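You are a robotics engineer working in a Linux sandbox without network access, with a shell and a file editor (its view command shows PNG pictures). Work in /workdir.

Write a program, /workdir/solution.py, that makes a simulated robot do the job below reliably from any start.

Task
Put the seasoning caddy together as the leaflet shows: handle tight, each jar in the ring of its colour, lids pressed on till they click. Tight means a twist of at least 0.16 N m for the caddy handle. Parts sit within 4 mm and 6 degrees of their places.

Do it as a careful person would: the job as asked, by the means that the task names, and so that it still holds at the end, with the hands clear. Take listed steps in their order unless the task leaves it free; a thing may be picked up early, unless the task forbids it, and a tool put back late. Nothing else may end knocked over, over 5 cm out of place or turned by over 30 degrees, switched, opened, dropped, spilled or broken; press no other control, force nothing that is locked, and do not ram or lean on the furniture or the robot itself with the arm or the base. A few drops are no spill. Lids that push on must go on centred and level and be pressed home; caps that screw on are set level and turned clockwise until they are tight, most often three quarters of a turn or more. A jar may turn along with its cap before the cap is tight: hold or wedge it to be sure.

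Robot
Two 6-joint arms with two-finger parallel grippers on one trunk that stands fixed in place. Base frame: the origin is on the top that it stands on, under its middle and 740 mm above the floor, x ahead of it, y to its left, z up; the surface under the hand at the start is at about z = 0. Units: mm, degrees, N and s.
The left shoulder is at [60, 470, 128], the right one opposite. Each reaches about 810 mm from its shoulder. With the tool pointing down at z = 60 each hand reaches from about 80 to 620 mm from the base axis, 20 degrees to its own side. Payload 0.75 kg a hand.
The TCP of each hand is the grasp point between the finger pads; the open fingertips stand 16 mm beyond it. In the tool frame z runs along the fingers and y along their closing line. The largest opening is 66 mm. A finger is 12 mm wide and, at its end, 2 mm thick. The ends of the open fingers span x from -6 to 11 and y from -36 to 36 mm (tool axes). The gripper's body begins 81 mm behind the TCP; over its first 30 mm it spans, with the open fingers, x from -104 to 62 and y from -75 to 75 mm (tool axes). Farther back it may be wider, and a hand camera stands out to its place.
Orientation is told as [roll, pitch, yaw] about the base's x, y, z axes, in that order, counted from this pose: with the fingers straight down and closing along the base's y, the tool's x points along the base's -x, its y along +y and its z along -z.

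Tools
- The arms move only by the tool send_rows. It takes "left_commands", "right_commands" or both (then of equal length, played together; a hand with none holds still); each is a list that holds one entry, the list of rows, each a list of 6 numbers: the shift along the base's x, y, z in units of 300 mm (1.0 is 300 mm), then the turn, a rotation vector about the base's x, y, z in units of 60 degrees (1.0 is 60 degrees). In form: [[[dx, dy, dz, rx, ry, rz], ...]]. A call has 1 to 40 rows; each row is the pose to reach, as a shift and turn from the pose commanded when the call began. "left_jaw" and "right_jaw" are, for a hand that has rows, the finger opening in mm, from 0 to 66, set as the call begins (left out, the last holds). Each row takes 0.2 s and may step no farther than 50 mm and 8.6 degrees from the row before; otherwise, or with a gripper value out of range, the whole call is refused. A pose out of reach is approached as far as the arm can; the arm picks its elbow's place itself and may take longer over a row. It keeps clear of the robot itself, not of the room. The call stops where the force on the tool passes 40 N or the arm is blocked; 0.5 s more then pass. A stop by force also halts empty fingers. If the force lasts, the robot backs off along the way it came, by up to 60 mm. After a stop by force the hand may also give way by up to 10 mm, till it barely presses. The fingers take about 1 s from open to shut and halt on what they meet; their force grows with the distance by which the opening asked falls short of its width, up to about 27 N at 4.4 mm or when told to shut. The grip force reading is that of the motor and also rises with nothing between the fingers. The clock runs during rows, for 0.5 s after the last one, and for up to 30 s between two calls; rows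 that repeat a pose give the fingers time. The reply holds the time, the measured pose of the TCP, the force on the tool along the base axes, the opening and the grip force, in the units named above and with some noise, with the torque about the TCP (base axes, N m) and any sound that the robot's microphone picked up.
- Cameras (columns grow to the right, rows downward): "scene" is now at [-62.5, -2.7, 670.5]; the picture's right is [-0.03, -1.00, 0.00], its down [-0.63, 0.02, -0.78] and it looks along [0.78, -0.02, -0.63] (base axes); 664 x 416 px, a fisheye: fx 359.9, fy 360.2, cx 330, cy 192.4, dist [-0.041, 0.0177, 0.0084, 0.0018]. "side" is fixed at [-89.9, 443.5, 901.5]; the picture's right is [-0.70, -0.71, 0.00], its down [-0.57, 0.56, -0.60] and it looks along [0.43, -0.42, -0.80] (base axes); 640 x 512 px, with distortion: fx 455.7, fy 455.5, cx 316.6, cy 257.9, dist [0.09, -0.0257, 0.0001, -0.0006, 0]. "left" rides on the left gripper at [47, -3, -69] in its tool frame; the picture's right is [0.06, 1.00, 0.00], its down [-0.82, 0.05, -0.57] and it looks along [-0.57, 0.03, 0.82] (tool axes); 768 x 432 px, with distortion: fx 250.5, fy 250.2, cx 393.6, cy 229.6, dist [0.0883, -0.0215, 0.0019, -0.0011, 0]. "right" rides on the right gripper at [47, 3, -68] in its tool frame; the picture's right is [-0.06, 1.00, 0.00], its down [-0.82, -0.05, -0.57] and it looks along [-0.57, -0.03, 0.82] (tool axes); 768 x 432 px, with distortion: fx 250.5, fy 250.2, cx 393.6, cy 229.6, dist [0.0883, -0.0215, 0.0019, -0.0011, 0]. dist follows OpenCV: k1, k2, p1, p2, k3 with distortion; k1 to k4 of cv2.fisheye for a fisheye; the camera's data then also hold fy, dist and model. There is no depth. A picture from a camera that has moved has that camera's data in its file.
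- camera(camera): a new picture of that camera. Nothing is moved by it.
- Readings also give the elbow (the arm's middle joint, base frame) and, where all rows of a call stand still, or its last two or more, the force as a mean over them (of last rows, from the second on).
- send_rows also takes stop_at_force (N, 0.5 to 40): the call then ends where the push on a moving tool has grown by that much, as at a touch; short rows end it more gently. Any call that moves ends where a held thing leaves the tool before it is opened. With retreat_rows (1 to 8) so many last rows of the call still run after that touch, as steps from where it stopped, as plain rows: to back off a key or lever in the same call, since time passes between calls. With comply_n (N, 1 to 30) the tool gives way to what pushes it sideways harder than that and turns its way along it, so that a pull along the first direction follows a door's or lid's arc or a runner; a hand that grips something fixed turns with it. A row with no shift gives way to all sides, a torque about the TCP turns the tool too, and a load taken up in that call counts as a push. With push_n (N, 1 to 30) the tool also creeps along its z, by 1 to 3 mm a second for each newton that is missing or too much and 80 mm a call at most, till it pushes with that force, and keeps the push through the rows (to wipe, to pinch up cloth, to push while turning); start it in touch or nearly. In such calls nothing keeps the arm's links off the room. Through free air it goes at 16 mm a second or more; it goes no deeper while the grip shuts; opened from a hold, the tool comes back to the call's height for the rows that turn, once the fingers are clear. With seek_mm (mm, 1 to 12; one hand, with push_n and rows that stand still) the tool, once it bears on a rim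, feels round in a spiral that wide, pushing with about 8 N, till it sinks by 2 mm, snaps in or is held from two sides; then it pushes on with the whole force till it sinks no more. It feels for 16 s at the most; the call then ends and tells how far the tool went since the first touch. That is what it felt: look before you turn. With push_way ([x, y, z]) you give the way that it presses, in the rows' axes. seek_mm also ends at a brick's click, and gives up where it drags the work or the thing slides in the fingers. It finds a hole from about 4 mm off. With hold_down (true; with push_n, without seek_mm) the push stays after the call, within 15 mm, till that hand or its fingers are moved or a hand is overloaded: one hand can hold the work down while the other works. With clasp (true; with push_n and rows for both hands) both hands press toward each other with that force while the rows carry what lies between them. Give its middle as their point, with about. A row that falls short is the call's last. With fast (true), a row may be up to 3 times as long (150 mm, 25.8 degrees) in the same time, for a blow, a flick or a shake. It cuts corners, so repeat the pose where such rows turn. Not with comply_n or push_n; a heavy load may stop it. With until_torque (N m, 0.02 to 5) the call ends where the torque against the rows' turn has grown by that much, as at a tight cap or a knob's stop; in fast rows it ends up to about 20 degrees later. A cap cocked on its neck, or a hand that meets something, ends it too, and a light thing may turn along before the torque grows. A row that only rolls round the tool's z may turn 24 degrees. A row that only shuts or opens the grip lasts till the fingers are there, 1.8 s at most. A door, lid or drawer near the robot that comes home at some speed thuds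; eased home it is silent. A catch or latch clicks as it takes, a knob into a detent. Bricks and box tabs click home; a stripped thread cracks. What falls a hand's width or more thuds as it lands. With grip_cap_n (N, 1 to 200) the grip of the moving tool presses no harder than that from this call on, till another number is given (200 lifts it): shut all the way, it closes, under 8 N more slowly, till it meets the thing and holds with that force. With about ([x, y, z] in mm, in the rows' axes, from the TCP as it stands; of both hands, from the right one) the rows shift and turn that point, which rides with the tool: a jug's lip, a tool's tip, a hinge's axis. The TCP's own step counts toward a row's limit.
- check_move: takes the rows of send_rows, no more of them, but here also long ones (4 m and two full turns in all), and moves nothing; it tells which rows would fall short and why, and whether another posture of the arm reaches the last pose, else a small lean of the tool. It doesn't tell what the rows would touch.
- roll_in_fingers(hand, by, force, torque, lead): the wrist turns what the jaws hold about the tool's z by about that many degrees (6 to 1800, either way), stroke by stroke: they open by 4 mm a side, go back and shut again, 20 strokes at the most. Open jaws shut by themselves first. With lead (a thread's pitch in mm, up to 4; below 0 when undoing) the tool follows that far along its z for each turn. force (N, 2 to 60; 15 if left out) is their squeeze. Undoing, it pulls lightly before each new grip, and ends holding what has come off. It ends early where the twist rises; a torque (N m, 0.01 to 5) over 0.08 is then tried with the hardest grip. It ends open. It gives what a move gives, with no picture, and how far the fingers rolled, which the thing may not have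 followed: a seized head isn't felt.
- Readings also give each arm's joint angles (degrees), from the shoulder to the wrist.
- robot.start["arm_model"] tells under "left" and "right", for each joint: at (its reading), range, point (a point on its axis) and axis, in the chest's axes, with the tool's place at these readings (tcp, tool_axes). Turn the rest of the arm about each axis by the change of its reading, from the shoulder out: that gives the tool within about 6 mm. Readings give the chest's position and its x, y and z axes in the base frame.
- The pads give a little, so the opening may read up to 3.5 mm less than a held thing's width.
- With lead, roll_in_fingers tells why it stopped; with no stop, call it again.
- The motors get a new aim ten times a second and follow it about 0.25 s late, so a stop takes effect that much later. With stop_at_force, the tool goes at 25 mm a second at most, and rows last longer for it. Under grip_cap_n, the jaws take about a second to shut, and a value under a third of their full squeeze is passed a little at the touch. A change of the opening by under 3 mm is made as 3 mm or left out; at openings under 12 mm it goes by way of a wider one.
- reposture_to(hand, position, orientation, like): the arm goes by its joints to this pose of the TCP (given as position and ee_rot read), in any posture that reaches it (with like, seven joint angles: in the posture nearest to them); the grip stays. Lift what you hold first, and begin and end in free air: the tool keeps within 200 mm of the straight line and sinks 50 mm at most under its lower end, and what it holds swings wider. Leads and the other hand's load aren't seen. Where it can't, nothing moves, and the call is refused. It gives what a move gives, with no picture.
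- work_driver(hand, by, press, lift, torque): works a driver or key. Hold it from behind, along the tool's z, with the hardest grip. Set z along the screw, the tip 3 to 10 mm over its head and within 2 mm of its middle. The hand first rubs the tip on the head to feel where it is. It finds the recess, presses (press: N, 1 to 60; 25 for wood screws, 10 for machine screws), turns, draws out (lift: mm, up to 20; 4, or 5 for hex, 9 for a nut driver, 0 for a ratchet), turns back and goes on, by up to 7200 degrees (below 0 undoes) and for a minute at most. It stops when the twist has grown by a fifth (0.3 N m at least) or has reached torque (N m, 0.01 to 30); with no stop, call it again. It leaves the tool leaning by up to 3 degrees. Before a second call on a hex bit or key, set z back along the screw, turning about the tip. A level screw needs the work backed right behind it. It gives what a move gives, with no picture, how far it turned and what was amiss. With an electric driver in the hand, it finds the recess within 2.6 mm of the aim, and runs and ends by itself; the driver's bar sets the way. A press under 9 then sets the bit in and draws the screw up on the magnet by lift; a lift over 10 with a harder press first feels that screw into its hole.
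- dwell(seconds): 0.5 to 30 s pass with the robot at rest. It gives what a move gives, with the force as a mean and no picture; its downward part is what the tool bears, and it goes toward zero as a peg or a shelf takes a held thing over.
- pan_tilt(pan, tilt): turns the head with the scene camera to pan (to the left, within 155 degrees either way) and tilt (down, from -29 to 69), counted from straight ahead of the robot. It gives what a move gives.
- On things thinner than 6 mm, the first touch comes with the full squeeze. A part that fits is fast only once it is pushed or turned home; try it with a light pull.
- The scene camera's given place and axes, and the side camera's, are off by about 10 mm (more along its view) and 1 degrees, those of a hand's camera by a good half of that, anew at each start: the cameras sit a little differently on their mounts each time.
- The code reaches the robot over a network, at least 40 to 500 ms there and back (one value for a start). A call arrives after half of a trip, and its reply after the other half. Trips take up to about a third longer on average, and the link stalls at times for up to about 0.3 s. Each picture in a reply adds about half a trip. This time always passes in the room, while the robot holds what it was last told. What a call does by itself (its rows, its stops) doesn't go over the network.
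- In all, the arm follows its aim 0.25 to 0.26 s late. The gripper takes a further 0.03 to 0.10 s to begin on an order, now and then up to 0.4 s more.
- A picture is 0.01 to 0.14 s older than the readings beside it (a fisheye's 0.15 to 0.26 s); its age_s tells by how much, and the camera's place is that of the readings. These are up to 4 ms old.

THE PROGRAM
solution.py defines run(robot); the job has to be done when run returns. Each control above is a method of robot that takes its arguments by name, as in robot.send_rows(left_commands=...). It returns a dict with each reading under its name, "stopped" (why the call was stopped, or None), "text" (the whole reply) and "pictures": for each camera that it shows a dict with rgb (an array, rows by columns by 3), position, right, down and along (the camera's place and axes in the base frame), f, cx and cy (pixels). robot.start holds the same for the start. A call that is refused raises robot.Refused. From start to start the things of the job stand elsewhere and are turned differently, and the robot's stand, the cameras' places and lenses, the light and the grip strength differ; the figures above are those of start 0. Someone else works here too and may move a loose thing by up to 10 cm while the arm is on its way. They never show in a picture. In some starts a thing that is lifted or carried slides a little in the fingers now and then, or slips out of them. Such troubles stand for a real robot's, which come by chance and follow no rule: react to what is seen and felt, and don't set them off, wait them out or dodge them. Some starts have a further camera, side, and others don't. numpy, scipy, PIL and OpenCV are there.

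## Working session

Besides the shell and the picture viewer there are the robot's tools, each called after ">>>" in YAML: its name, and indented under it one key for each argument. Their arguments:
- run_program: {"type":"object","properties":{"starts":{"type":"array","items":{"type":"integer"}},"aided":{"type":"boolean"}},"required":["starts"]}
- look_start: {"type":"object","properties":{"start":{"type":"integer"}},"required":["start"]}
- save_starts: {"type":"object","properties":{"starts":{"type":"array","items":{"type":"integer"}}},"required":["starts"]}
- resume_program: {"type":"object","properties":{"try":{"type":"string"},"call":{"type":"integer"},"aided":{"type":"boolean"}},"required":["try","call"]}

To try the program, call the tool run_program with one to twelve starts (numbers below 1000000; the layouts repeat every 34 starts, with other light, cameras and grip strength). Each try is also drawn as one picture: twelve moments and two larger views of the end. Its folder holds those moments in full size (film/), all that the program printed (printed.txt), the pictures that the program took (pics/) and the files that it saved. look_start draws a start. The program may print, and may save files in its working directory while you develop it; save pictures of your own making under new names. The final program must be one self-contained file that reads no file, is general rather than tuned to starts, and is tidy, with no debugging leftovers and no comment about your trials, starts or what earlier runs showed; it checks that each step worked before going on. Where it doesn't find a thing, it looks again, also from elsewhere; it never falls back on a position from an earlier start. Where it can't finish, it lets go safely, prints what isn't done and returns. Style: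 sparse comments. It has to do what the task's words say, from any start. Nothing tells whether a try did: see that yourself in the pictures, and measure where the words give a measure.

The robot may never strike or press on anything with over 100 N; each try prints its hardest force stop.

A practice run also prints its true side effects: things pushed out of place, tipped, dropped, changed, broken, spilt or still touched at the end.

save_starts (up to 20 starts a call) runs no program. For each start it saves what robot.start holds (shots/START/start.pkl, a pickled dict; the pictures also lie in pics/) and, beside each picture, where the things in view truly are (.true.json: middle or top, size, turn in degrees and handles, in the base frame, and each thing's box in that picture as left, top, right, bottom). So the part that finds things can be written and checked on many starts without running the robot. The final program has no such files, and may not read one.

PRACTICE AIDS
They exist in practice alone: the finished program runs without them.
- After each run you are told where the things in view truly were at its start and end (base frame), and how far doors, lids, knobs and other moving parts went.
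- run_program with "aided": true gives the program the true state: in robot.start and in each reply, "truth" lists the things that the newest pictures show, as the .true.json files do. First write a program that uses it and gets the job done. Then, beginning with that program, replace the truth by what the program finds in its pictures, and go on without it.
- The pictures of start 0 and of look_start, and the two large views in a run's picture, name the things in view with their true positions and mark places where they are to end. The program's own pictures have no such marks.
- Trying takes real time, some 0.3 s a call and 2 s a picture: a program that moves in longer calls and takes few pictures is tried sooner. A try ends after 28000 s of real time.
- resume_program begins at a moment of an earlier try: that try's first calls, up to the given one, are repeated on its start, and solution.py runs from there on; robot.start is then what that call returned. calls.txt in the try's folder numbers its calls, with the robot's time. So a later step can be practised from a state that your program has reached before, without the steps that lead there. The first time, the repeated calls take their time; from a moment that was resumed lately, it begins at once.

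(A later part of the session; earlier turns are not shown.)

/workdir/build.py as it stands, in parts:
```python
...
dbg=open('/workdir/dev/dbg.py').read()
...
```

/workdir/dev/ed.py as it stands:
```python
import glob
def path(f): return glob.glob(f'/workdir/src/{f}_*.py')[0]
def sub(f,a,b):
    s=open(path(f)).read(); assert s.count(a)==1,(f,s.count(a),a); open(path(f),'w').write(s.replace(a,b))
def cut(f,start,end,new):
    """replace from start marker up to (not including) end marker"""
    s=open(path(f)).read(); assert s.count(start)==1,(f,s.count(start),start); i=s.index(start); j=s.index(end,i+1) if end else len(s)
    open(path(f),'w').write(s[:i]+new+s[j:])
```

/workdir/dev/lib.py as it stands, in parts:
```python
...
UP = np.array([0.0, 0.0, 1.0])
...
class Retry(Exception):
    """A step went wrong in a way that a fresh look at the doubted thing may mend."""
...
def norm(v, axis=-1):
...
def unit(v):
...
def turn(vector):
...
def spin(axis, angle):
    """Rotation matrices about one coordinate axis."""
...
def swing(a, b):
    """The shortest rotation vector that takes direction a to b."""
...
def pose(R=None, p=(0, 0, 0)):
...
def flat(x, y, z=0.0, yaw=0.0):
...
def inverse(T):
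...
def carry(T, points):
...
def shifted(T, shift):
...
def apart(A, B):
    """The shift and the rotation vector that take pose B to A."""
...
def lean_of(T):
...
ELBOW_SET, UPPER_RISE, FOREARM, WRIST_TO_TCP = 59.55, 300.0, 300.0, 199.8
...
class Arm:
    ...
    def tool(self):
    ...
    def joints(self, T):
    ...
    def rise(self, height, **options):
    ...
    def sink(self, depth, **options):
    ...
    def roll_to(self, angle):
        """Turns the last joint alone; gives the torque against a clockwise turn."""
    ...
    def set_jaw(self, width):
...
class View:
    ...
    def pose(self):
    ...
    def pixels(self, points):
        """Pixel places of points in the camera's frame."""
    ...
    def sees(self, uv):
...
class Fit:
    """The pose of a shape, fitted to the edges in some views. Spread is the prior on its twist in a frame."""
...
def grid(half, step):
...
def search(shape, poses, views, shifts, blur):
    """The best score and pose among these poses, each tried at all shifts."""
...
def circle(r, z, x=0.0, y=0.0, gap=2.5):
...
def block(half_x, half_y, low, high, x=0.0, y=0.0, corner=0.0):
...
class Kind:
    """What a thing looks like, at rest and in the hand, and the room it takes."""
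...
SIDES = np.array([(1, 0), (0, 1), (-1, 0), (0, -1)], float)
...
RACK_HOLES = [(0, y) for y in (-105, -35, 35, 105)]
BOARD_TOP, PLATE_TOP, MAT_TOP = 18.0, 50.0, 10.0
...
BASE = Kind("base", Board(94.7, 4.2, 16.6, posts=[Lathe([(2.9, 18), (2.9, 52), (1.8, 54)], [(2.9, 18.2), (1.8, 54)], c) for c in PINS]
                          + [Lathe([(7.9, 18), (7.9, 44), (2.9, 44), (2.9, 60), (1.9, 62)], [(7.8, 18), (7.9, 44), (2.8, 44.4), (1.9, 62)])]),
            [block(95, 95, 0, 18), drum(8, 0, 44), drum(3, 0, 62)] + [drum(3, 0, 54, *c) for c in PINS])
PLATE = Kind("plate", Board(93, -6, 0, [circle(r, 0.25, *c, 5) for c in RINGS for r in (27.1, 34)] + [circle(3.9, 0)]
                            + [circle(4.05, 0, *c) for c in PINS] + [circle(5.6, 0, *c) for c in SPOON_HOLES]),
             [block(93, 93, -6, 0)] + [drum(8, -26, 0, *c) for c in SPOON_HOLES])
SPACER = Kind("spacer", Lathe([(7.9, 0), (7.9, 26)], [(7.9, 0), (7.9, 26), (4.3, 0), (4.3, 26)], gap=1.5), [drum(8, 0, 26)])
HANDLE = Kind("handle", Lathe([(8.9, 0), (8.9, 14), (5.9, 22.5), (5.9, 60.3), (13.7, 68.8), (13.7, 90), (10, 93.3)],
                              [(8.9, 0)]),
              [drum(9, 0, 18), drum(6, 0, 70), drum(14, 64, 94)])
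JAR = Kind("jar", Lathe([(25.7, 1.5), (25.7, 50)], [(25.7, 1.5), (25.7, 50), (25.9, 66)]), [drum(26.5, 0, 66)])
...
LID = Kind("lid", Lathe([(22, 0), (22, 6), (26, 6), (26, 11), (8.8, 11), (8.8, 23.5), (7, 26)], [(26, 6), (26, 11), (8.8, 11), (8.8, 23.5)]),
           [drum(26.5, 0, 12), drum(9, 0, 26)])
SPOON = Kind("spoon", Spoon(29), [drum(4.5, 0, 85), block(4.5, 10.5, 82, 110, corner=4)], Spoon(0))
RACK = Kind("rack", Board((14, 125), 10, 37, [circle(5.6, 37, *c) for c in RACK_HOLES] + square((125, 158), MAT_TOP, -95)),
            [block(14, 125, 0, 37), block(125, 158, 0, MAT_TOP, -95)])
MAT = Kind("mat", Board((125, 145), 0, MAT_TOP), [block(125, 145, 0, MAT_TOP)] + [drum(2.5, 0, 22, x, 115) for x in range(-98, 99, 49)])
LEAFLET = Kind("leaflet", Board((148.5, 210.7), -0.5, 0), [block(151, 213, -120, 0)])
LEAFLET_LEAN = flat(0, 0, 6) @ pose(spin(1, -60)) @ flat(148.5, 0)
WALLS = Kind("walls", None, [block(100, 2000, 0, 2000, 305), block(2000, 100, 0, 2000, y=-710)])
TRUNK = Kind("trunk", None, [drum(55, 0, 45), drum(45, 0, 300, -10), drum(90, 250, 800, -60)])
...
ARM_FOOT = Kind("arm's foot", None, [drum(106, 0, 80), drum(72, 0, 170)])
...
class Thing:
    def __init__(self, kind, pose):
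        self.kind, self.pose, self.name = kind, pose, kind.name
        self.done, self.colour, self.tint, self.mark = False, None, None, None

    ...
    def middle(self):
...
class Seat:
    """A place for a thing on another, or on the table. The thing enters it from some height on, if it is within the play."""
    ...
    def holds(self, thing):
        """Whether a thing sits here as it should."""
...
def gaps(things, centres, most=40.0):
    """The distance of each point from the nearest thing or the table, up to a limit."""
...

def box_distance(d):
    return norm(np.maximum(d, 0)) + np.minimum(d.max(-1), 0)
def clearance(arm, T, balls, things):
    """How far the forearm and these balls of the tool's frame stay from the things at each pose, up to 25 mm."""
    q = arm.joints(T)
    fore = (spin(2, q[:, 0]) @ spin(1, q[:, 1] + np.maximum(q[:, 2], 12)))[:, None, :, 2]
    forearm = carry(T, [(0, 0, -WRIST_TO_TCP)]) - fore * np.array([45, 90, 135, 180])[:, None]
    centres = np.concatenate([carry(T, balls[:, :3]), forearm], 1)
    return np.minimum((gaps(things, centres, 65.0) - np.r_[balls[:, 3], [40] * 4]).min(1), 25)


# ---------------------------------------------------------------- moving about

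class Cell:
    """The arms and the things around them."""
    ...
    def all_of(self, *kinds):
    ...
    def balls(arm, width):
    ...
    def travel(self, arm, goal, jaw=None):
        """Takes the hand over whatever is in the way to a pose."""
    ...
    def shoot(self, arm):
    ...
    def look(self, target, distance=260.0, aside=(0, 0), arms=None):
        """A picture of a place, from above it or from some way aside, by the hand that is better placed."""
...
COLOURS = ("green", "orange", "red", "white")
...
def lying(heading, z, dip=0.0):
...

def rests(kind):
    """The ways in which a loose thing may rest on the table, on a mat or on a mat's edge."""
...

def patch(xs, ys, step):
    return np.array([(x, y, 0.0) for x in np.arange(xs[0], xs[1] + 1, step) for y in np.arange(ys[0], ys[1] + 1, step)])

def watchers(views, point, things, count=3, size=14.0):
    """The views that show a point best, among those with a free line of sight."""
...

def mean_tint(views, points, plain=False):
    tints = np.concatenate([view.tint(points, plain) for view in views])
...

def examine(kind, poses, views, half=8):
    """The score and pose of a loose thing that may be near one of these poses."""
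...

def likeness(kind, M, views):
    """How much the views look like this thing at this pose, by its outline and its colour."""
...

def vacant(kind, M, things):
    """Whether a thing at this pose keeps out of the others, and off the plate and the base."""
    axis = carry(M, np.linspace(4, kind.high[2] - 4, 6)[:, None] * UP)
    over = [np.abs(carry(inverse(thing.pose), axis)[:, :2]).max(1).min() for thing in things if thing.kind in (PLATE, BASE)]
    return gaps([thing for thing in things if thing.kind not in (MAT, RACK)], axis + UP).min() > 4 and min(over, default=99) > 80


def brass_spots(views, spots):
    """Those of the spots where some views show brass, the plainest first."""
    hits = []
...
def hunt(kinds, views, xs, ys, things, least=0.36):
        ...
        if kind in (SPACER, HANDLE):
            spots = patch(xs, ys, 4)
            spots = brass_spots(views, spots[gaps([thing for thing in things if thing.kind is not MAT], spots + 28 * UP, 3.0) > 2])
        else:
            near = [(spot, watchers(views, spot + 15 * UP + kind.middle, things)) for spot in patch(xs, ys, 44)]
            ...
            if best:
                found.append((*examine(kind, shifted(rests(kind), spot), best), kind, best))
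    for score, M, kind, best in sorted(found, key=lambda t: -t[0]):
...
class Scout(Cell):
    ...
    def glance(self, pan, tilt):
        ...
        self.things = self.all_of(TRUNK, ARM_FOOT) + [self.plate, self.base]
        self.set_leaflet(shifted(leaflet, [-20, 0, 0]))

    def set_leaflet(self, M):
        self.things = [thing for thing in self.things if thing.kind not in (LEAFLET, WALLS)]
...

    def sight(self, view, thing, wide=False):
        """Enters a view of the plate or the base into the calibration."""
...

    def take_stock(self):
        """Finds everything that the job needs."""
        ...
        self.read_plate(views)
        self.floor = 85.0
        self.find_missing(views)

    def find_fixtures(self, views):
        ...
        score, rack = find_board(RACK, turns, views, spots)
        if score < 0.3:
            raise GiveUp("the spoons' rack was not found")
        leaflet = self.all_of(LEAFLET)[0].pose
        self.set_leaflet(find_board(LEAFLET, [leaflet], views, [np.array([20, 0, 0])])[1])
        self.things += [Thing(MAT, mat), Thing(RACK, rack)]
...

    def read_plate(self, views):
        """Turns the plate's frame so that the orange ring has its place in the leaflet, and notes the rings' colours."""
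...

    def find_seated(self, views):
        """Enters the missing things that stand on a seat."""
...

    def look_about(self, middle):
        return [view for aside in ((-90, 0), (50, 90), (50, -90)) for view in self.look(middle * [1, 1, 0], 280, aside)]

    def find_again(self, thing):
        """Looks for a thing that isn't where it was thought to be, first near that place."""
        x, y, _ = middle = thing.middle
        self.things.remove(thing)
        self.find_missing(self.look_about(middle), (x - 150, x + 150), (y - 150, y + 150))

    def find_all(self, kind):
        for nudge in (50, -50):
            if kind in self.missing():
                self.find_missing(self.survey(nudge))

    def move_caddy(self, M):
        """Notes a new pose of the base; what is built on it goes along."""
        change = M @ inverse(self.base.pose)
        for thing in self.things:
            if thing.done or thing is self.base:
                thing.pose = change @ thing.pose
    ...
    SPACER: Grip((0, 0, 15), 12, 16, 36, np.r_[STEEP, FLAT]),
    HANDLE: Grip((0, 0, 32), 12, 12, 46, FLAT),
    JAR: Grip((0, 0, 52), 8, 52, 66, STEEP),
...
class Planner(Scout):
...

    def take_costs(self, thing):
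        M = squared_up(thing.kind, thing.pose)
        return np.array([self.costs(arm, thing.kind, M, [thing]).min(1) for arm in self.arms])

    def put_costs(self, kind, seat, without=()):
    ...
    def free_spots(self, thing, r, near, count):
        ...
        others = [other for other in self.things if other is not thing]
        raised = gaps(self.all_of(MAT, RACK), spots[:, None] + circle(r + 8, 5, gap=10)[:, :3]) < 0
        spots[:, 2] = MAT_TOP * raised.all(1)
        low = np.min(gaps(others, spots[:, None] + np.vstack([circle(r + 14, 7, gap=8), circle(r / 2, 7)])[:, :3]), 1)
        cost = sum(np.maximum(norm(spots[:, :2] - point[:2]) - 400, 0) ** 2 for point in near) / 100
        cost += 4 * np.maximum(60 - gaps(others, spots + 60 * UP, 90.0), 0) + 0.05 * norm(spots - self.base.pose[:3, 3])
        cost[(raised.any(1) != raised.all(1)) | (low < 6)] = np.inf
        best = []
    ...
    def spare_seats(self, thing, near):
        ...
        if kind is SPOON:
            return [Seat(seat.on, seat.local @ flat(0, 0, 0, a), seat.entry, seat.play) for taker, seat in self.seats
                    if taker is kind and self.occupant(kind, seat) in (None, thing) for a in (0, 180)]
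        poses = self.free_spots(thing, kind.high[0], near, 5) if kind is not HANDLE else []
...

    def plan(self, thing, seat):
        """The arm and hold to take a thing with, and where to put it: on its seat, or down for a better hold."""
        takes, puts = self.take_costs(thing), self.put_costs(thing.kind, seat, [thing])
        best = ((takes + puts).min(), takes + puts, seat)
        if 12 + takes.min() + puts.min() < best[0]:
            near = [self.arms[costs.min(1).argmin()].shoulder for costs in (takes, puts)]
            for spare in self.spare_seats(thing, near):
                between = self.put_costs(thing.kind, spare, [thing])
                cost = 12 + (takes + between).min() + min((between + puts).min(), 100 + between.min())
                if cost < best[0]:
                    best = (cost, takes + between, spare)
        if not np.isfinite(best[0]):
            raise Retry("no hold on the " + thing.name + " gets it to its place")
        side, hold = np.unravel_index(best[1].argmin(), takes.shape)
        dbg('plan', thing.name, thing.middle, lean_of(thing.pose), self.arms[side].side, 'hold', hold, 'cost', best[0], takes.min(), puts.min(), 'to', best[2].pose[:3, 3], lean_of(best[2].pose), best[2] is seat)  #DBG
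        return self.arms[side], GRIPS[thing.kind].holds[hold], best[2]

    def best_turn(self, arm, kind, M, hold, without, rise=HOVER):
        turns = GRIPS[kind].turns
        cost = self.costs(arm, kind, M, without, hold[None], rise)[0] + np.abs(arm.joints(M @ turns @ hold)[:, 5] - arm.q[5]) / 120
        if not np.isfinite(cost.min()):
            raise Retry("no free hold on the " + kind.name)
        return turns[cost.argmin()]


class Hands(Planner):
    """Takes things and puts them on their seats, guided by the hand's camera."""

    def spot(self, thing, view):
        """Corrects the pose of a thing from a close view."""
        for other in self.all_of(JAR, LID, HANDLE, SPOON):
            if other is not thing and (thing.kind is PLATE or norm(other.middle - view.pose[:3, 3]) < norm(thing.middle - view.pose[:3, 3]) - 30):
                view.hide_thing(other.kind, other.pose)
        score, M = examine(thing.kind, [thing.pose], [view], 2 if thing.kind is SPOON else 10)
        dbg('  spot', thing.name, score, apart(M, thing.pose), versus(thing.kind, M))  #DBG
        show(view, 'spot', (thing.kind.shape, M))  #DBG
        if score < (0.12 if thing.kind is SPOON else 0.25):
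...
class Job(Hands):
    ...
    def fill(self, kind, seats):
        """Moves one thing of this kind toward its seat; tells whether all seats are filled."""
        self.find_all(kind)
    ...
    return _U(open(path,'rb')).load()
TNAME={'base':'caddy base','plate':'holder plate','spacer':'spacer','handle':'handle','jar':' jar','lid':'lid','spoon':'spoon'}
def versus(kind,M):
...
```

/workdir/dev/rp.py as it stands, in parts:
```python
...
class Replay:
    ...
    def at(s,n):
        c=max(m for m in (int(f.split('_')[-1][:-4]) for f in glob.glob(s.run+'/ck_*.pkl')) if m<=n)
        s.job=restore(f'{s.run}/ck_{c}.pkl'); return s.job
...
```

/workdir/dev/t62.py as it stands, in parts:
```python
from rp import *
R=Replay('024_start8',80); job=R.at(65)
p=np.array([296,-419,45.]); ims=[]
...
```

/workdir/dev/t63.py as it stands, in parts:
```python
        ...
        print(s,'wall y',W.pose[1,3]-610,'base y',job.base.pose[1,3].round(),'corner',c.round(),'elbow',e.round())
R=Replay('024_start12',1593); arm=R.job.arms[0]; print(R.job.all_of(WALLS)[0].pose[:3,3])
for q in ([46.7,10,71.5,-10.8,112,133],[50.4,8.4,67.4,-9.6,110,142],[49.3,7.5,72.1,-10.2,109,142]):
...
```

View /workdir/view/a.png

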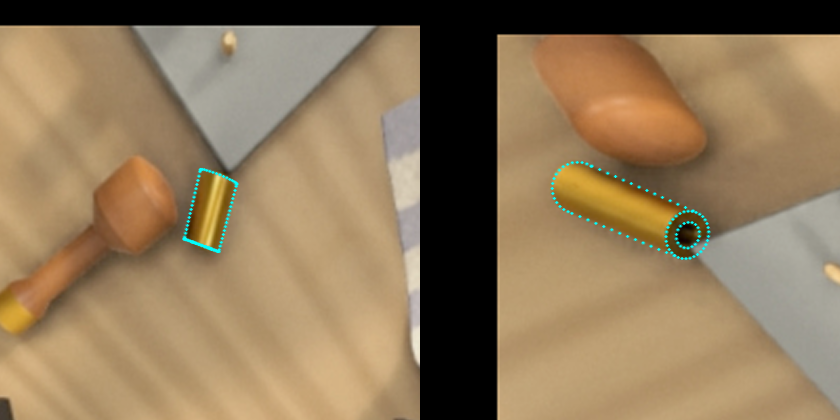

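```bash
cd /workdir && python3 dev/truth.py | awk '{printf "%s ", $7}' ; grep -h "seated spoon" runs/024_*/out.txt | awk '{printf "%s ", $4}'; python3 - <<'EOF'
import sys; sys.path.insert(0,'dev')
from ed import *
# room
sub('d','''WALLS = Kind("walls", None, [block(100, 2000, 0, 2000, 305), block(2000, 100, 0, 2000, y=-710)])''',
'''WALLS = Kind("walls", None, [block(100, 2000, 0, 2000, 305), block(2000, 100, 0, 2000, y=-745), block(300, 100, 0, 2000, y=900)])''')
sub('d',"[block(14, 125, 0, 37), block(125, 158, 0, MAT_TOP, -95)]","[block(125, 158, 0, MAT_TOP, -95), block(14, 125, 0, 37)]")
cut('f','''    q = arm.joints(T)
    fore''',None,'''    q = arm.joints(T)
    upper = spin(2, q[:, 0]) @ spin(1, q[:, 1])
    elbow = arm.shoulder + carry(pose(upper), [(0, 0, UPPER_RISE), (ELBOW_SET, 0, UPPER_RISE)])
    fore = (upper @ spin(1, np.maximum(q[:, 2], 12)))[:, None, :, 2]
    forearm = carry(T, [(0, 0, -WRIST_TO_TCP)]) - fore * np.array([45, 90, 135, 180])[:, None]
    centres = np.concatenate([carry(T, balls[:, :3]), forearm, elbow], 1)
    return np.minimum((gaps(things, centres, 65.0) - np.r_[balls[:, 3], [40] * 4, 18, 35]).min(1), 25)


''')
sub('f',"How far the forearm and these","How far the arm and these")
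sub('f','''def box_distance''','''def tops(things, points):
    """The height of what lies under these points: the table, a mat or a board."""
    heights = np.zeros(points.shape[:-1])
    for thing in things:
        if thing.kind in (MAT, RACK, BASE, PLATE):
            board = thing.kind.solids[0]
            inside = (np.abs(carry(inverse(thing.pose), points)[..., :2] - board[:2]) < board[3:5]).all(-1)
            heights = np.maximum(heights, inside * round(thing.pose[2, 3] + board[2] + board[5]))
    return heights


def box_distance''')
sub('e',"self.done, self.colour, self.tint, self.mark = False, None, None, None","self.done, self.seat, self.colour, self.tint, self.mark = False, None, None, None, None")
# finding
cut('h','def rests(kind)','def patch','''def rests(kind, spot, things):
    """The ways in which a loose thing may rest near a spot: on the table, on a board or across a board's edge."""
    reach = 90 if kind is HANDLE else kind.high[0] + 14
    levels = np.unique(tops(things, spot + np.vstack([circle(r, 0, gap=8) for r in (reach / 2, reach)])[:, :3]))
    poses, low = [flat(0, 0, z) for z in levels], levels[0]
    if kind is SPACER:
        poses += [lying(a, z + 8) @ flat(0, 0, -13) for a in range(0, 180, 20) for z in levels]
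    elif kind is HANDLE:
        slopes = [(z, 5) for z in levels] + [(low, 12), (low + 11, -4)] * (len(levels) > 1)
        poses += [lying(a, z + 8.5, dip) @ flat(0, 0, -7) for a in range(0, 360, 10) for z, dip in slopes]
    elif len(levels) > 1:
        poses += [pose(spin(2, a) @ spin(1, lean), (0, 0, low + z)) for a in range(0, 360, 45) for lean, z in ((13, 5), (24, 9))]
    return shifted(np.array(poses), spot * [1, 1, 0])


''')
cut('h','def examine','def likeness','''def examine(kind, poses, views, half=8, slack=3.0):
    """The score and pose of a loose thing that may be near one of these poses."""
    poses, level = np.array(poses), kind is not SPOON and np.abs(np.array(poses)[:, 2, 2]).min() > 0.996
    step = np.clip(min(norm(carry(poses[0], kind.skin) - view.pose[:3, 3]).min() for view in views) / 70, 0.8, 2)
    if len(poses) > 30:
        M = search(kind.shape, poses[::5], views, grid(half, 4), 2.5)[1]
        poses = poses[poses[:, :3, 2] @ M[:3, 2] > 0.94]
    M = search(kind.shape, poses, views, grid(half, step), 2.5)[1]
    spread = slack * np.array([1, 1, 1, 2, 2, 2] if len(views) > 1 else [1, 1, 0.1, 0.7, 0.7, 2])
    if not level:
        M = Fit(kind.shape, M, views, spread, (4, 3, 2, 1.5)).pose
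    if kind is not SPOON and abs(M[2, 2]) > 0.996:
        M = pose(turn(swing(M[:3, 2], UP * M[2, 2])) @ M[:3, :3], M[:3, 3])
        M = Fit(kind.shape, M, views, spread * [1, 1, 1, 0.01, 0.01, 1], (4, 3, 2, 1.5)[2 - 2 * level:]).pose
    return likeness(kind, M, views), M


''')
cut('h','def vacant','def brass_spots','''def vacant(kind, M, things):
    """Whether a thing at this pose keeps out of the others. Rings and holes look like jars and lids, so these must be off the boards."""
    axis = carry(M, np.linspace(4, kind.high[2] - 4, 6)[:, None] * UP)
    over = [np.abs(carry(inverse(thing.pose), axis)[:, :2]).max(1).min() for thing in things if thing.kind in (PLATE, BASE)]
    others = [thing for thing in things if thing.kind not in (MAT, RACK)]
    return gaps(others, np.maximum(axis + UP, [-1e4, -1e4, 5])).min() > 4 and (kind not in (JAR, LID) or min(over) > 80)


''')
sub('h','''            spots = patch(xs, ys, 4)
''','''            spots = patch(xs, ys, 4)
            spots[:, 2] = np.maximum(tops(things, spots) - MAT_TOP, 0)
''')
sub('h',"examine(kind, shifted(rests(kind), spot), best)","examine(kind, rests(kind, spot, things), best)")
# scout
sub('i','''        self.set_leaflet(shifted(leaflet, [-20, 0, 0]))
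''','''        self.set_room(shifted(leaflet, [-20, 0, 0]), base[1, 3] + 25)
''')
cut('i','    def set_leaflet','    def sight','''    def set_room(self, leaflet, middle):
        """Places the leaflet, and the walls about the table's middle."""
        self.things = [thing for thing in self.things if thing.kind not in (LEAFLET, WALLS)]
        self.things += [Thing(LEAFLET, leaflet), Thing(WALLS, flat((leaflet @ inverse(LEAFLET_LEAN))[0, 3], middle))]
        self.table = (80, 620), (middle - 620, middle + 600)

''')
cut('i','''        leaflet = self.all_of(LEAFLET)[0].pose
''','    def read_plate','''        leaflet = find_board(LEAFLET, [self.all_of(LEAFLET)[0].pose], views, [np.array([20, 0, 0])])[1]
        self.set_room(leaflet, rack[1, 3] + 285)
        self.rack = Thing(RACK, rack)
        self.things += [Thing(MAT, mat), self.rack]
        self.spoon_seats = [Seat(self.rack, flat(*hole, MAT_TOP, 180), 27, 1.0) for hole in RACK_HOLES]

''')
cut('i','    def find_seated','    def look_about','''    def look_on(self, seat, kind, views):
        """The thing of this kind that these views show on a seat, if any."""
        best = watchers(views, carry(seat.pose, (kind.high[2] - 2) * UP), self.things, 5)
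        if best:
            score, M = examine(kind, seat.pose @ pose(spin(2, np.arange(0, 360, 20 if kind is SPOON else 360))), best, 4)
            dbg('seated', kind.name, score, apart(M, seat.pose))  #DBG
            if score > (0.24 if kind is SPOON else 0.4):
                return M

    def find_missing(self, views, bounds=None):
        """Enters the loose things that these views show and that aren't known yet."""
        for seat in self.spoon_seats[:4]:
            M = self.look_on(seat, SPOON, views) if SPOON in self.missing() and not self.occupant(SPOON, seat) else None
            if M is not None:
                self.things.append(Thing(SPOON, M))
                self.things[-1].seat = seat
        found = hunt([kind for kind in self.missing() if kind is not SPOON], views, *(bounds or self.table), self.things)
        jars = [thing for thing in found if thing.kind is JAR]
        free = [i for i, colour in enumerate(COLOURS) if colour not in [jar.colour for jar in self.all_of(JAR)]]
        for jar, i in zip(jars, match_colours(np.array([jar.tint for jar in jars]).reshape(-1, 2), FILL_TINTS[free])):
            jar.colour = COLOURS[free[i]]
        for thing in found: dbg('found', thing.name, getattr(thing, 'colour', ''), thing.score, thing.middle, lean_of(thing.pose))  #DBG
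        self.things += found

''')
cut('i','    def find_again','    def move_caddy','''    def find_again(self, thing):
        """Looks for a thing that isn't where it was thought to be: on its seat, then near that place."""
        views = self.look_about(thing.middle)
        self.things.remove(thing)
        M = self.look_on(thing.seat, thing.kind, views) if thing.seat and thing.seat.on else None
        if M is None:
            return self.find_missing(views, [np.clip([at - 150, at + 150], *ends) for at, ends in zip(thing.middle, self.table)])
        thing.pose = M
        self.things.append(thing)

    def find_all(self, kind):
        for nudge in (50, -50):
            if kind in self.missing():
                self.find_missing(self.fill_in(self.survey(nudge)))

''')
sub('i','''    def take_stock(self):''','''    def fill_in(self, views):
        """Adds views of the places that fewer than two of these show."""
        spots, views = patch(*self.table, 30) + 30 * UP, list(views)
        spots = spots[(gaps(self.all_of(WALLS, LEAFLET, ARM_FOOT, TRUNK), spots) > 15) & (tops(self.things, spots) <= MAT_TOP) & (spots[:, 0] < 570)]
        for _ in range(8):
            spots = spots[np.sum([shows(view, spots) for view in views], 0) < 2]
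            crowd = norm(spots[:, None] - spots) < 90
            if not len(spots) or crowd.sum(1).max() < 3:
                break
            crowd = crowd[crowd.sum(1).argmax()]
            new = self.look(spots[crowd].mean(0) * [1, 1, 0], 290, 60 * SIDES[len(views) % 4])
            dbg('fill in', len(spots), spots[crowd].mean(0), len(new))  #DBG
            views, spots = views + new, spots if new and shows(new[0], spots[crowd]).any() else spots[~crowd]
        return views

    def take_stock(self):''')
sub('i','''        self.floor = 85.0
        self.find_missing(views)
''','''        self.find_missing(self.fill_in(views))
        self.floor = 85.0
''')
cut('h','def watchers','def mean_tint','''def shows(view, points, size=14.0):
    """Whether a view shows these points with some room around, from near enough and from above."""
    C = view.pose
    eye, local = C[:3, 3] - points, carry(inverse(C), points)
    around = view.sees(view.pixels(local[..., None, :] + size * np.c_[SIDES, np.zeros(4)])).all(-1)
    return around & (local[..., 2] > 40) & (eye[..., 2] > 0.45 * norm(eye)) & (norm(eye) < 480)


def watchers(views, point, things, count=3):
    """The views that show a point best, among those with a free line of sight."""
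    eyes = [(view, view.pose[:3, 3] - point) for view in views if shows(view, point)]
    eyes.sort(key=lambda entry: norm(entry[1]) ** 2 / entry[1][2])
    free = (view for view, eye in eyes if gaps(things, point + unit(eye) * np.arange(14, 170, 7)[:, None], 5.0).min() > 0)
    return list(itertools.islice(free, count))


''')
sub('i',"        if score < 0.3:\n            raise Retry(\"the \" + shown.name","        if score < 0.4:\n            raise Retry(\"the \" + shown.name")
# planner
sub('j',"HANDLE: Grip((0, 0, 32), 12, 12, 46, FLAT)","HANDLE: Grip((0, 0, 32), 12, 12, 46, FLAT[np.abs(FLAT) > 40])")
sub('j','''    def take_costs(self, thing):
        M = squared_up(thing.kind, thing.pose)
        return np.array([self.costs(arm, thing.kind, M, [thing]).min(1) for arm in self.arms])
''','''    def take_costs(self, thing, without=()):
        M = squared_up(thing.kind, thing.pose)
        return np.array([self.costs(arm, thing.kind, M, [thing, *without]).min(1) for arm in self.arms]) + self.grudges[thing.kind]
''')
cut('j','''        raised = gaps(self.all_of(MAT''','''        low = np.min''','''        under = tops(others, spots[:, None] + circle(r + 8, 5, gap=10)[:, :3])
        spots[:, 2] = np.minimum(under.max(1), MAT_TOP)
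''')
sub('j',"cost[(raised.any(1) != raised.all(1)) | (low < 6)] = np.inf","cost[(np.ptp(under, axis=1) > 0) | (low < 6) | (norm(spots - thing.middle) < 60)] = np.inf")
sub('j','''seat.entry, seat.play) for taker, seat in self.seats
                    if taker is kind and self.occupant(kind, seat) in (None, thing) for a in (0, 180)]''','''seat.entry, seat.play)
                    for seat in self.spoon_seats if not self.occupant(kind, seat) for a in (0, 180)]''')
cut('j','    def plan(self','    def best_turn','''    def plan(self, thing, seat):
        """The cost of a move, the thing moved, the arm and hold for it, and where it goes: to its seat, or down for a better hold."""
        takes, puts = self.take_costs(thing), self.put_costs(thing.kind, seat, [thing])
        best = ((takes + puts).min(), takes + puts, seat)
        if 12 + takes.min() + puts.min() < best[0]:
            near = [self.arms[costs.min(1).argmin()].shoulder for costs in (takes, puts)]
            for spare in self.spare_seats(thing, near):
                between = self.put_costs(thing.kind, spare, [thing])
                cost = 12 + (takes + between).min() + min((between + puts).min(), 100 + between.min())
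                if cost < best[0]:
                    best = (cost, takes + between, spare)
        if best[0] > 60 and thing.kind is not PLATE:
            thing, best = self.make_room(thing, puts) or (thing, best)
        if not np.isfinite(best[0]):
            raise Retry("no hold on the " + thing.name + " gets it to its place", thing)
        side, hold = np.unravel_index(best[1].argmin(), best[1].shape)
        dbg('plan', thing.name, thing.middle, lean_of(thing.pose), self.arms[side].side, 'hold', hold, 'cost', best[0], takes.min(), puts.min(), 'to', best[2].pose[:3, 3], lean_of(best[2].pose), best[2] is seat)  #DBG
        return thing, side, hold, best[2]

    def make_room(self, thing, puts):
        """A neighbour that is in the way of a good hold on a thing, and a plan to set it aside."""
        def worth(takes):
            return min((takes + puts).min(), 40 + takes.min(), 999)

        now = worth(self.take_costs(thing))
        others = [other for other in self.all_of(SPACER, HANDLE, JAR, LID) if other is not thing and not other.done]
        for other in sorted(others, key=lambda other: norm(other.middle - thing.middle))[:3]:
            if worth(self.take_costs(thing, [other])) < now - 20:
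                takes = self.take_costs(other)
                options = [(takes + self.put_costs(other.kind, spare, [other]), spare) for spare in self.spare_seats(other, [other.middle])
                           if norm(spare.pose[:3, 3] - thing.middle) > 110]
                best = min(((costs.min(), costs, spare) for costs, spare in options), key=lambda option: option[0], default=(np.inf,))
                if np.isfinite(best[0]):
                    return other, best

''')
sub('j','''"""The cost of a move, the thing moved, the arm and hold for it, and where it goes: to its seat, or down for a better hold."""''','''"""The thing to move, the arm and hold for it, and where it goes: to its seat, or down for a better hold."""''')
cut('j','''        score, M = examine(thing.kind, [thing.pose], [view], 2 if''','''        dbg('  spot\'''','''        least, score = 0.12 if thing.kind is SPOON else 0.25, -1
        if thing.seat and thing.seat.on:
            score, M = examine(thing.kind, [thing.pose], [view], 1, 0.8 if thing.kind is JAR else 2)
        if score < 1.4 * least:
            score, M = examine(thing.kind, [thing.pose], [view], 4 if thing.kind is SPOON else 10)
''')
sub('j',"        if score < (0.12 if thing.kind is SPOON else 0.25):\n","        if score < least:\n")
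sub('j',"arm.load, arm.grip = thing, pad @","thing.seat = None\n        arm.load, arm.grip = thing, pad @")
sub('j',"np.arange(-15, 16, 3))) @ inverse(frame) @ M","np.arange(-16, 17, 2))) @ inverse(frame) @ M")
sub('j',"grid(12, 1.5)[:, [0, 2, 1]] @ tool[:3, :3].T, 1.2)[1]","grid(12, 1)[:, [0, 2, 1]] @ tool[:3, :3].T, 2.0)[1]")
sub('j',"arm.load, thing.pose = None, seat.pose @ turned\n","arm.load, thing.seat, thing.pose = None, seat, seat.pose @ turned\n")
sub('j',"for attempt in range(16):","for attempt in range(12):")
# job
sub('k',"        self.seats, self.twist = [], 0.0\n","        self.twist, self.grudges = 0.0, {kind: np.zeros((2, len(grip.holds))) for kind, grip in GRIPS.items()}\n        self.kept = {}  #DBG\n")
cut('k','    def fill(self','    def next_pair','''    def fill(self, kind, seats):
        """Moves one thing of this kind toward its seat; tells whether all seats are filled."""
        self.find_all(kind)
        for thing in self.all_of(kind):
            if thing.seat in seats and not thing.seat.thing and thing.seat.holds(thing):
                thing.seat.thing, thing.done = thing, True
                dbg('DONE', thing.name, apart(thing.pose, thing.seat.pose)[:3], self.arms[0].clock, self.arms[1].clock)  #DBG
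        if all(seat.thing for seat in seats):
            return True
        thing, seat = self.next_pair(kind, [seat for seat in seats if not seat.thing])
        if kind is not LID and seat.holds(thing):
            thing.seat = seat
        else:
            self.move(*self.plan(thing, seat))
        return False

    def move(self, thing, side, choice, seat):
        """Takes a thing and puts it on a seat. A hold that fails is the less liked from then on."""
        arm, hold = self.arms[side], GRIPS[thing.kind].holds[choice]
        if thing is self.plate and seat.on:
            self.travel(arm, shifted(seat.pose @ hold, 60 * UP), 66)
            self.check_caddy(self.shoot(arm))
        try:
            self.take(arm, thing, hold)
            self.put(arm, seat)
        except Retry:
            self.grudges[thing.kind][side] += 1 + 4 * (np.arange(len(GRIPS[thing.kind].holds)) == choice)
            raise

''')
cut('k','''        for stroke in range(8):''','''        arm.rise(HOVER)
        handle.pose''','''        for stroke in range(9):
            self.shut(arm, handle, 27.5)
            arm.sink(1.5)
            twist = 0.0
            while arm.meant[5] < 136 and twist < 0.5 * TIGHT:
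                if arm.roll_to(arm.meant[5] + 16) - friction > 0.6 * TIGHT:
                    twist = np.mean([arm.roll_to(arm.meant[5] + 2) for _ in range(6)][1:]) - friction
                    dbg('  twist', stroke, arm.q[5], friction, twist, arm.force)  #DBG
            arm.set_jaw(46)
            arm.sink(-0.8)
            self.twist = max(self.twist, twist)
            self.check_caddy(self.shoot(arm))
            if self.twist >= TIGHT:
                break
            arm.roll_to(-144)
''')
cut('k','''            if any(taker is kind''','''            self.insist(lambda''','''            seats = self.kept.setdefault(kind, seats)  #DBG
            if kind is SPOON:
                self.spoon_seats = self.spoon_seats[:4] + seats
''')
EOF
grep -n "self.seats" src/*; python3 build.py dbg && echo built
```

```text
420,-210/-90 420,-310/-90 420,-310/-90 420,-160/-90 423,-152/-82 420,-310/-90 420,-310/-90 433,-170/-90 420,-110/-90 437,-214/-87 410,-307/-89 420,-210/-90 420,-210/-90 420,-260/-90 420,-210/-90 433,-269/-93 420,-310/-90 420,-310/-90 420,-210/-90 420,-210/-90 408,-217/-90 421,-317/-91 420,-260/-90 415,-209/-92 433,-310/-90 420,-210/-90 408,-315/-91 420,-210/-90 420,-160/-90 420,-210/-90 411,-222/-90 420,-410/-90 420,-310/-90 420,-210/-90 0.45 0.56 0.55 0.59 0.49 0.60 0.50 0.53 0.61 0.60 0.50 0.50 0.51 0.50 0.59 0.63 0.35 0.55 0.67 0.53 0.59 0.62 0.58 0.48 0.64 built
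```

```bash
cd /workdir && cat > dev/t66.py <<'EOF'
from rp import *
import time,truth
for run in sys.argv[1:]:
    s=int(run.split('start')[1])
    R=Replay(run); n0=min(int(f.split('_')[-1][:-4]) for f in glob.glob(R.run+'/ck_*.pkl')); job=R.at(n0)
    V=[R.view(n) for n in R.shots(0,n0) if R.log[n][1]['camera']!='scene']
    job.things=[t for t in job.things if t.kind not in job.LOOSE+[MAT,RACK]]; t0=time.time()
    job.find_fixtures(V); job.find_missing(V)
    T=np.array([t['centre'] for n,ts in truth.truth(s%34).items() for t in ts]); tl=[t['tilt'] for n,ts in truth.truth(s%34).items() for t in ts]
    off=job.base.middle-truth.truth(s%34)['caddy base'][0]['centre']; out=[]
    for t in job.all_of(*job.LOOSE):
        i=norm(T+off-t.middle).argmin(); d=norm(T+off-t.middle)[i]
        if t.kind is not SPOON: out.append(f"{t.name[:2]}{t.score:.2f}"+(f"/{d:.0f}" if d<30 else '?')+(f"({lean_of(t.pose):.0f}:{tl[i] if d<30 else ''})" if lean_of(t.pose)>1 or d<30 and tl[i] else ''))
    spots=patch(*job.table,30)+30*UP; spots=spots[(gaps(job.all_of(WALLS,LEAFLET,ARM_FOOT,TRUNK),spots)>15)&(tops(job.things,spots)<=10)&(spots[:,0]<570)]
    print(s,[k.name for k in job.missing()],' '.join(out),'dark',(np.sum([shows(v,spots) for v in V],0)<2).sum(),len(spots),round(time.time()-t0))
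EOF
python3 dev/t66.py 024_start{0,1,3,5,8,12}
```

```text
0 [] sp0.99/2 sp0.97/2 sp0.94/1(90:90) ja0.80/2 li0.80? li0.79/1 li0.77? sp0.75/3(90:90) ja0.75/2 li0.74? ja0.69/3 ja0.58/4 ha0.48/4(85:85) dark 14 535 15
1 ['handle'] sp0.92/1 sp0.90/3 sp0.87/3 li0.81/2 li0.79? ja0.78/1 sp0.76/2(93:90) li0.75? ja0.67/1 li0.64?(17:) ja0.61/2 ja0.53/4 dark 70 548 15
3 [] sp1.01/3 sp1.00/2 sp0.99/3 sp0.98/3 ha0.80/3(77:78) li0.80? ja0.79/2 li0.76? li0.73/1(26:27) ja0.73/1 li0.71?(27:) ja0.62/3 ja0.52/3 dark 21 533 16
5 [] sp0.97/4 sp0.93/4 sp0.89/5 sp0.88/5 ja0.81/3 li0.81? ha0.80/3(86:85) li0.77? li0.77? li0.75/4 ja0.67/2(14:14) ja0.65/4 ja0.44/5 dark 46 543 16
8 ['jar', 'spoon'] sp1.01/2 sp0.94/1 sp0.89/3 ja0.79/1 li0.78/0 ja0.76/3 li0.72?(29:) ha0.71/4(80:78) ja0.71/2 li0.65? li0.62?(24:) sp0.61/3(89:90) dark 89 538 14
12 [] sp0.95/4 sp0.92/3 sp0.90/5 ja0.79/2 li0.77?(27:) ha0.76/5(85:85) sp0.75/3 li0.75/3 li0.73? li0.71? ja0.65/3 ja0.56/3 ja0.53/5 dark 43 541 15
```

```bash
cd /workdir && cat > dev/t67.py <<'EOF'
from rp import *
R=Replay('024_start1'); job=R.at(73)
V=[R.view(n) for n in R.shots(0,73) if R.log[n][1]['camera']!='scene']
H=job.all_of(HANDLE)[0]
job.things=[t for t in job.things if t.kind not in job.LOOSE+[MAT,RACK]]
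job.find_fixtures(V); things=job.things
spots=patch(*job.table,4); spots[:,2]=np.maximum(tops(things,spots)-10,0)
spots=brass_spots(V,spots[gaps([t for t in things if t.kind is not MAT],spots+28*UP,3.0)>2]); print(np.array(spots).round().tolist(), H.pose[:3,3])
for spot in spots:
    if norm(spot-H.pose[:3,3])<40:
        best=watchers(V,spot+22*UP,things,4); P=rests(HANDLE,spot,things); sc,M=examine(HANDLE,P,best); print(spot,len(best),len(P),sc,apart(M,H.pose).round(),vacant(HANDLE,M,things))
R=Replay('024_start8'); job=R.at(65)
V=[R.view(n) for n in R.shots(0,65) if R.log[n][1]['camera']!='scene']
job.things=[t for t in job.things if t.kind not in job.LOOSE+[MAT,RACK]]
job.find_fixtures(V)
for seat in job.spoon_seats: print([round(norm(v.pose[:3,3]-seat.pose[:3,3])) for v in watchers(V,carry(seat.pose,108*UP),job.things,5)])
EOF
python3 dev/t67.py
```

```text
[[184.0, 227.0, 0.0], [216.0, 35.0, 0.0], [516.0, 275.0, 0.0], [452.0, 299.0, 0.0], [128.0, 355.0, 0.0], [468.0, 307.0, 0.0], [188.0, 211.0, 0.0], [308.0, -125.0, 8.0], [200.0, 231.0, 0.0], [228.0, -605.0, 0.0], [520.0, 291.0, 0.0], [312.0, -105.0, 8.0], [220.0, -621.0, 0.0], [496.0, 275.0, 0.0], [352.0, 191.0, 26.0], [460.0, 323.0, 0.0]] [123.32844342 354.02244228   8.14783029]
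[128.         354.50358564   0.        ] 4 37 0.23859107494354245 [ -4.   2.  -3.   0.  -3. 110.] True
[273]
[]
[265]
[269, 304]
```

```bash
cd /workdir && python3 - <<'EOF'
import sys; sys.path.insert(0,'dev')
from ed import *
sub('h',"M = search(kind.shape, poses[::5], views","M = search(kind.shape, poses[::5 if len(poses) > 40 else 1], views")
cut('i','    def find_all','    def move_caddy','''    def find_all(self, *kinds):
        if SPOON in kinds and SPOON in self.missing():
            self.find_near(self.rack.pose[:3, 3], self.look_about(self.rack.pose[:3, 3]))
        for nudge in (50, -50):
            if set(kinds) & set(self.missing()):
                self.find_missing(self.fill_in(self.survey(nudge)))

''')
sub('i',"            return self.find_missing(views, [np.clip([at - 150, at + 150], *ends) for at, ends in zip(thing.middle, self.table)])","            return self.find_near(thing.middle, views)")
sub('i',"    def find_again",'''    def find_near(self, middle, views):
        self.find_missing(views, [np.clip([at - 150, at + 150], *ends) for at, ends in zip(middle, self.table)])

    def find_again''')
sub('i',"        self.find_missing(self.fill_in(views))\n","        self.find_missing(self.fill_in(views))\n        self.find_all(*self.LOOSE)\n")
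EOF
python3 build.py dbg && python3 dev/t66.py 024_start1
```

```text
1 [] sp0.92/1 sp0.90/3 sp0.87/3 li0.81/2 li0.79? ja0.78/1 sp0.76/2(93:90) li0.75? ha0.67/2(85:85) ja0.67/1 li0.64?(17:) ja0.61/2 ja0.53/4 dark 70 548 15
```

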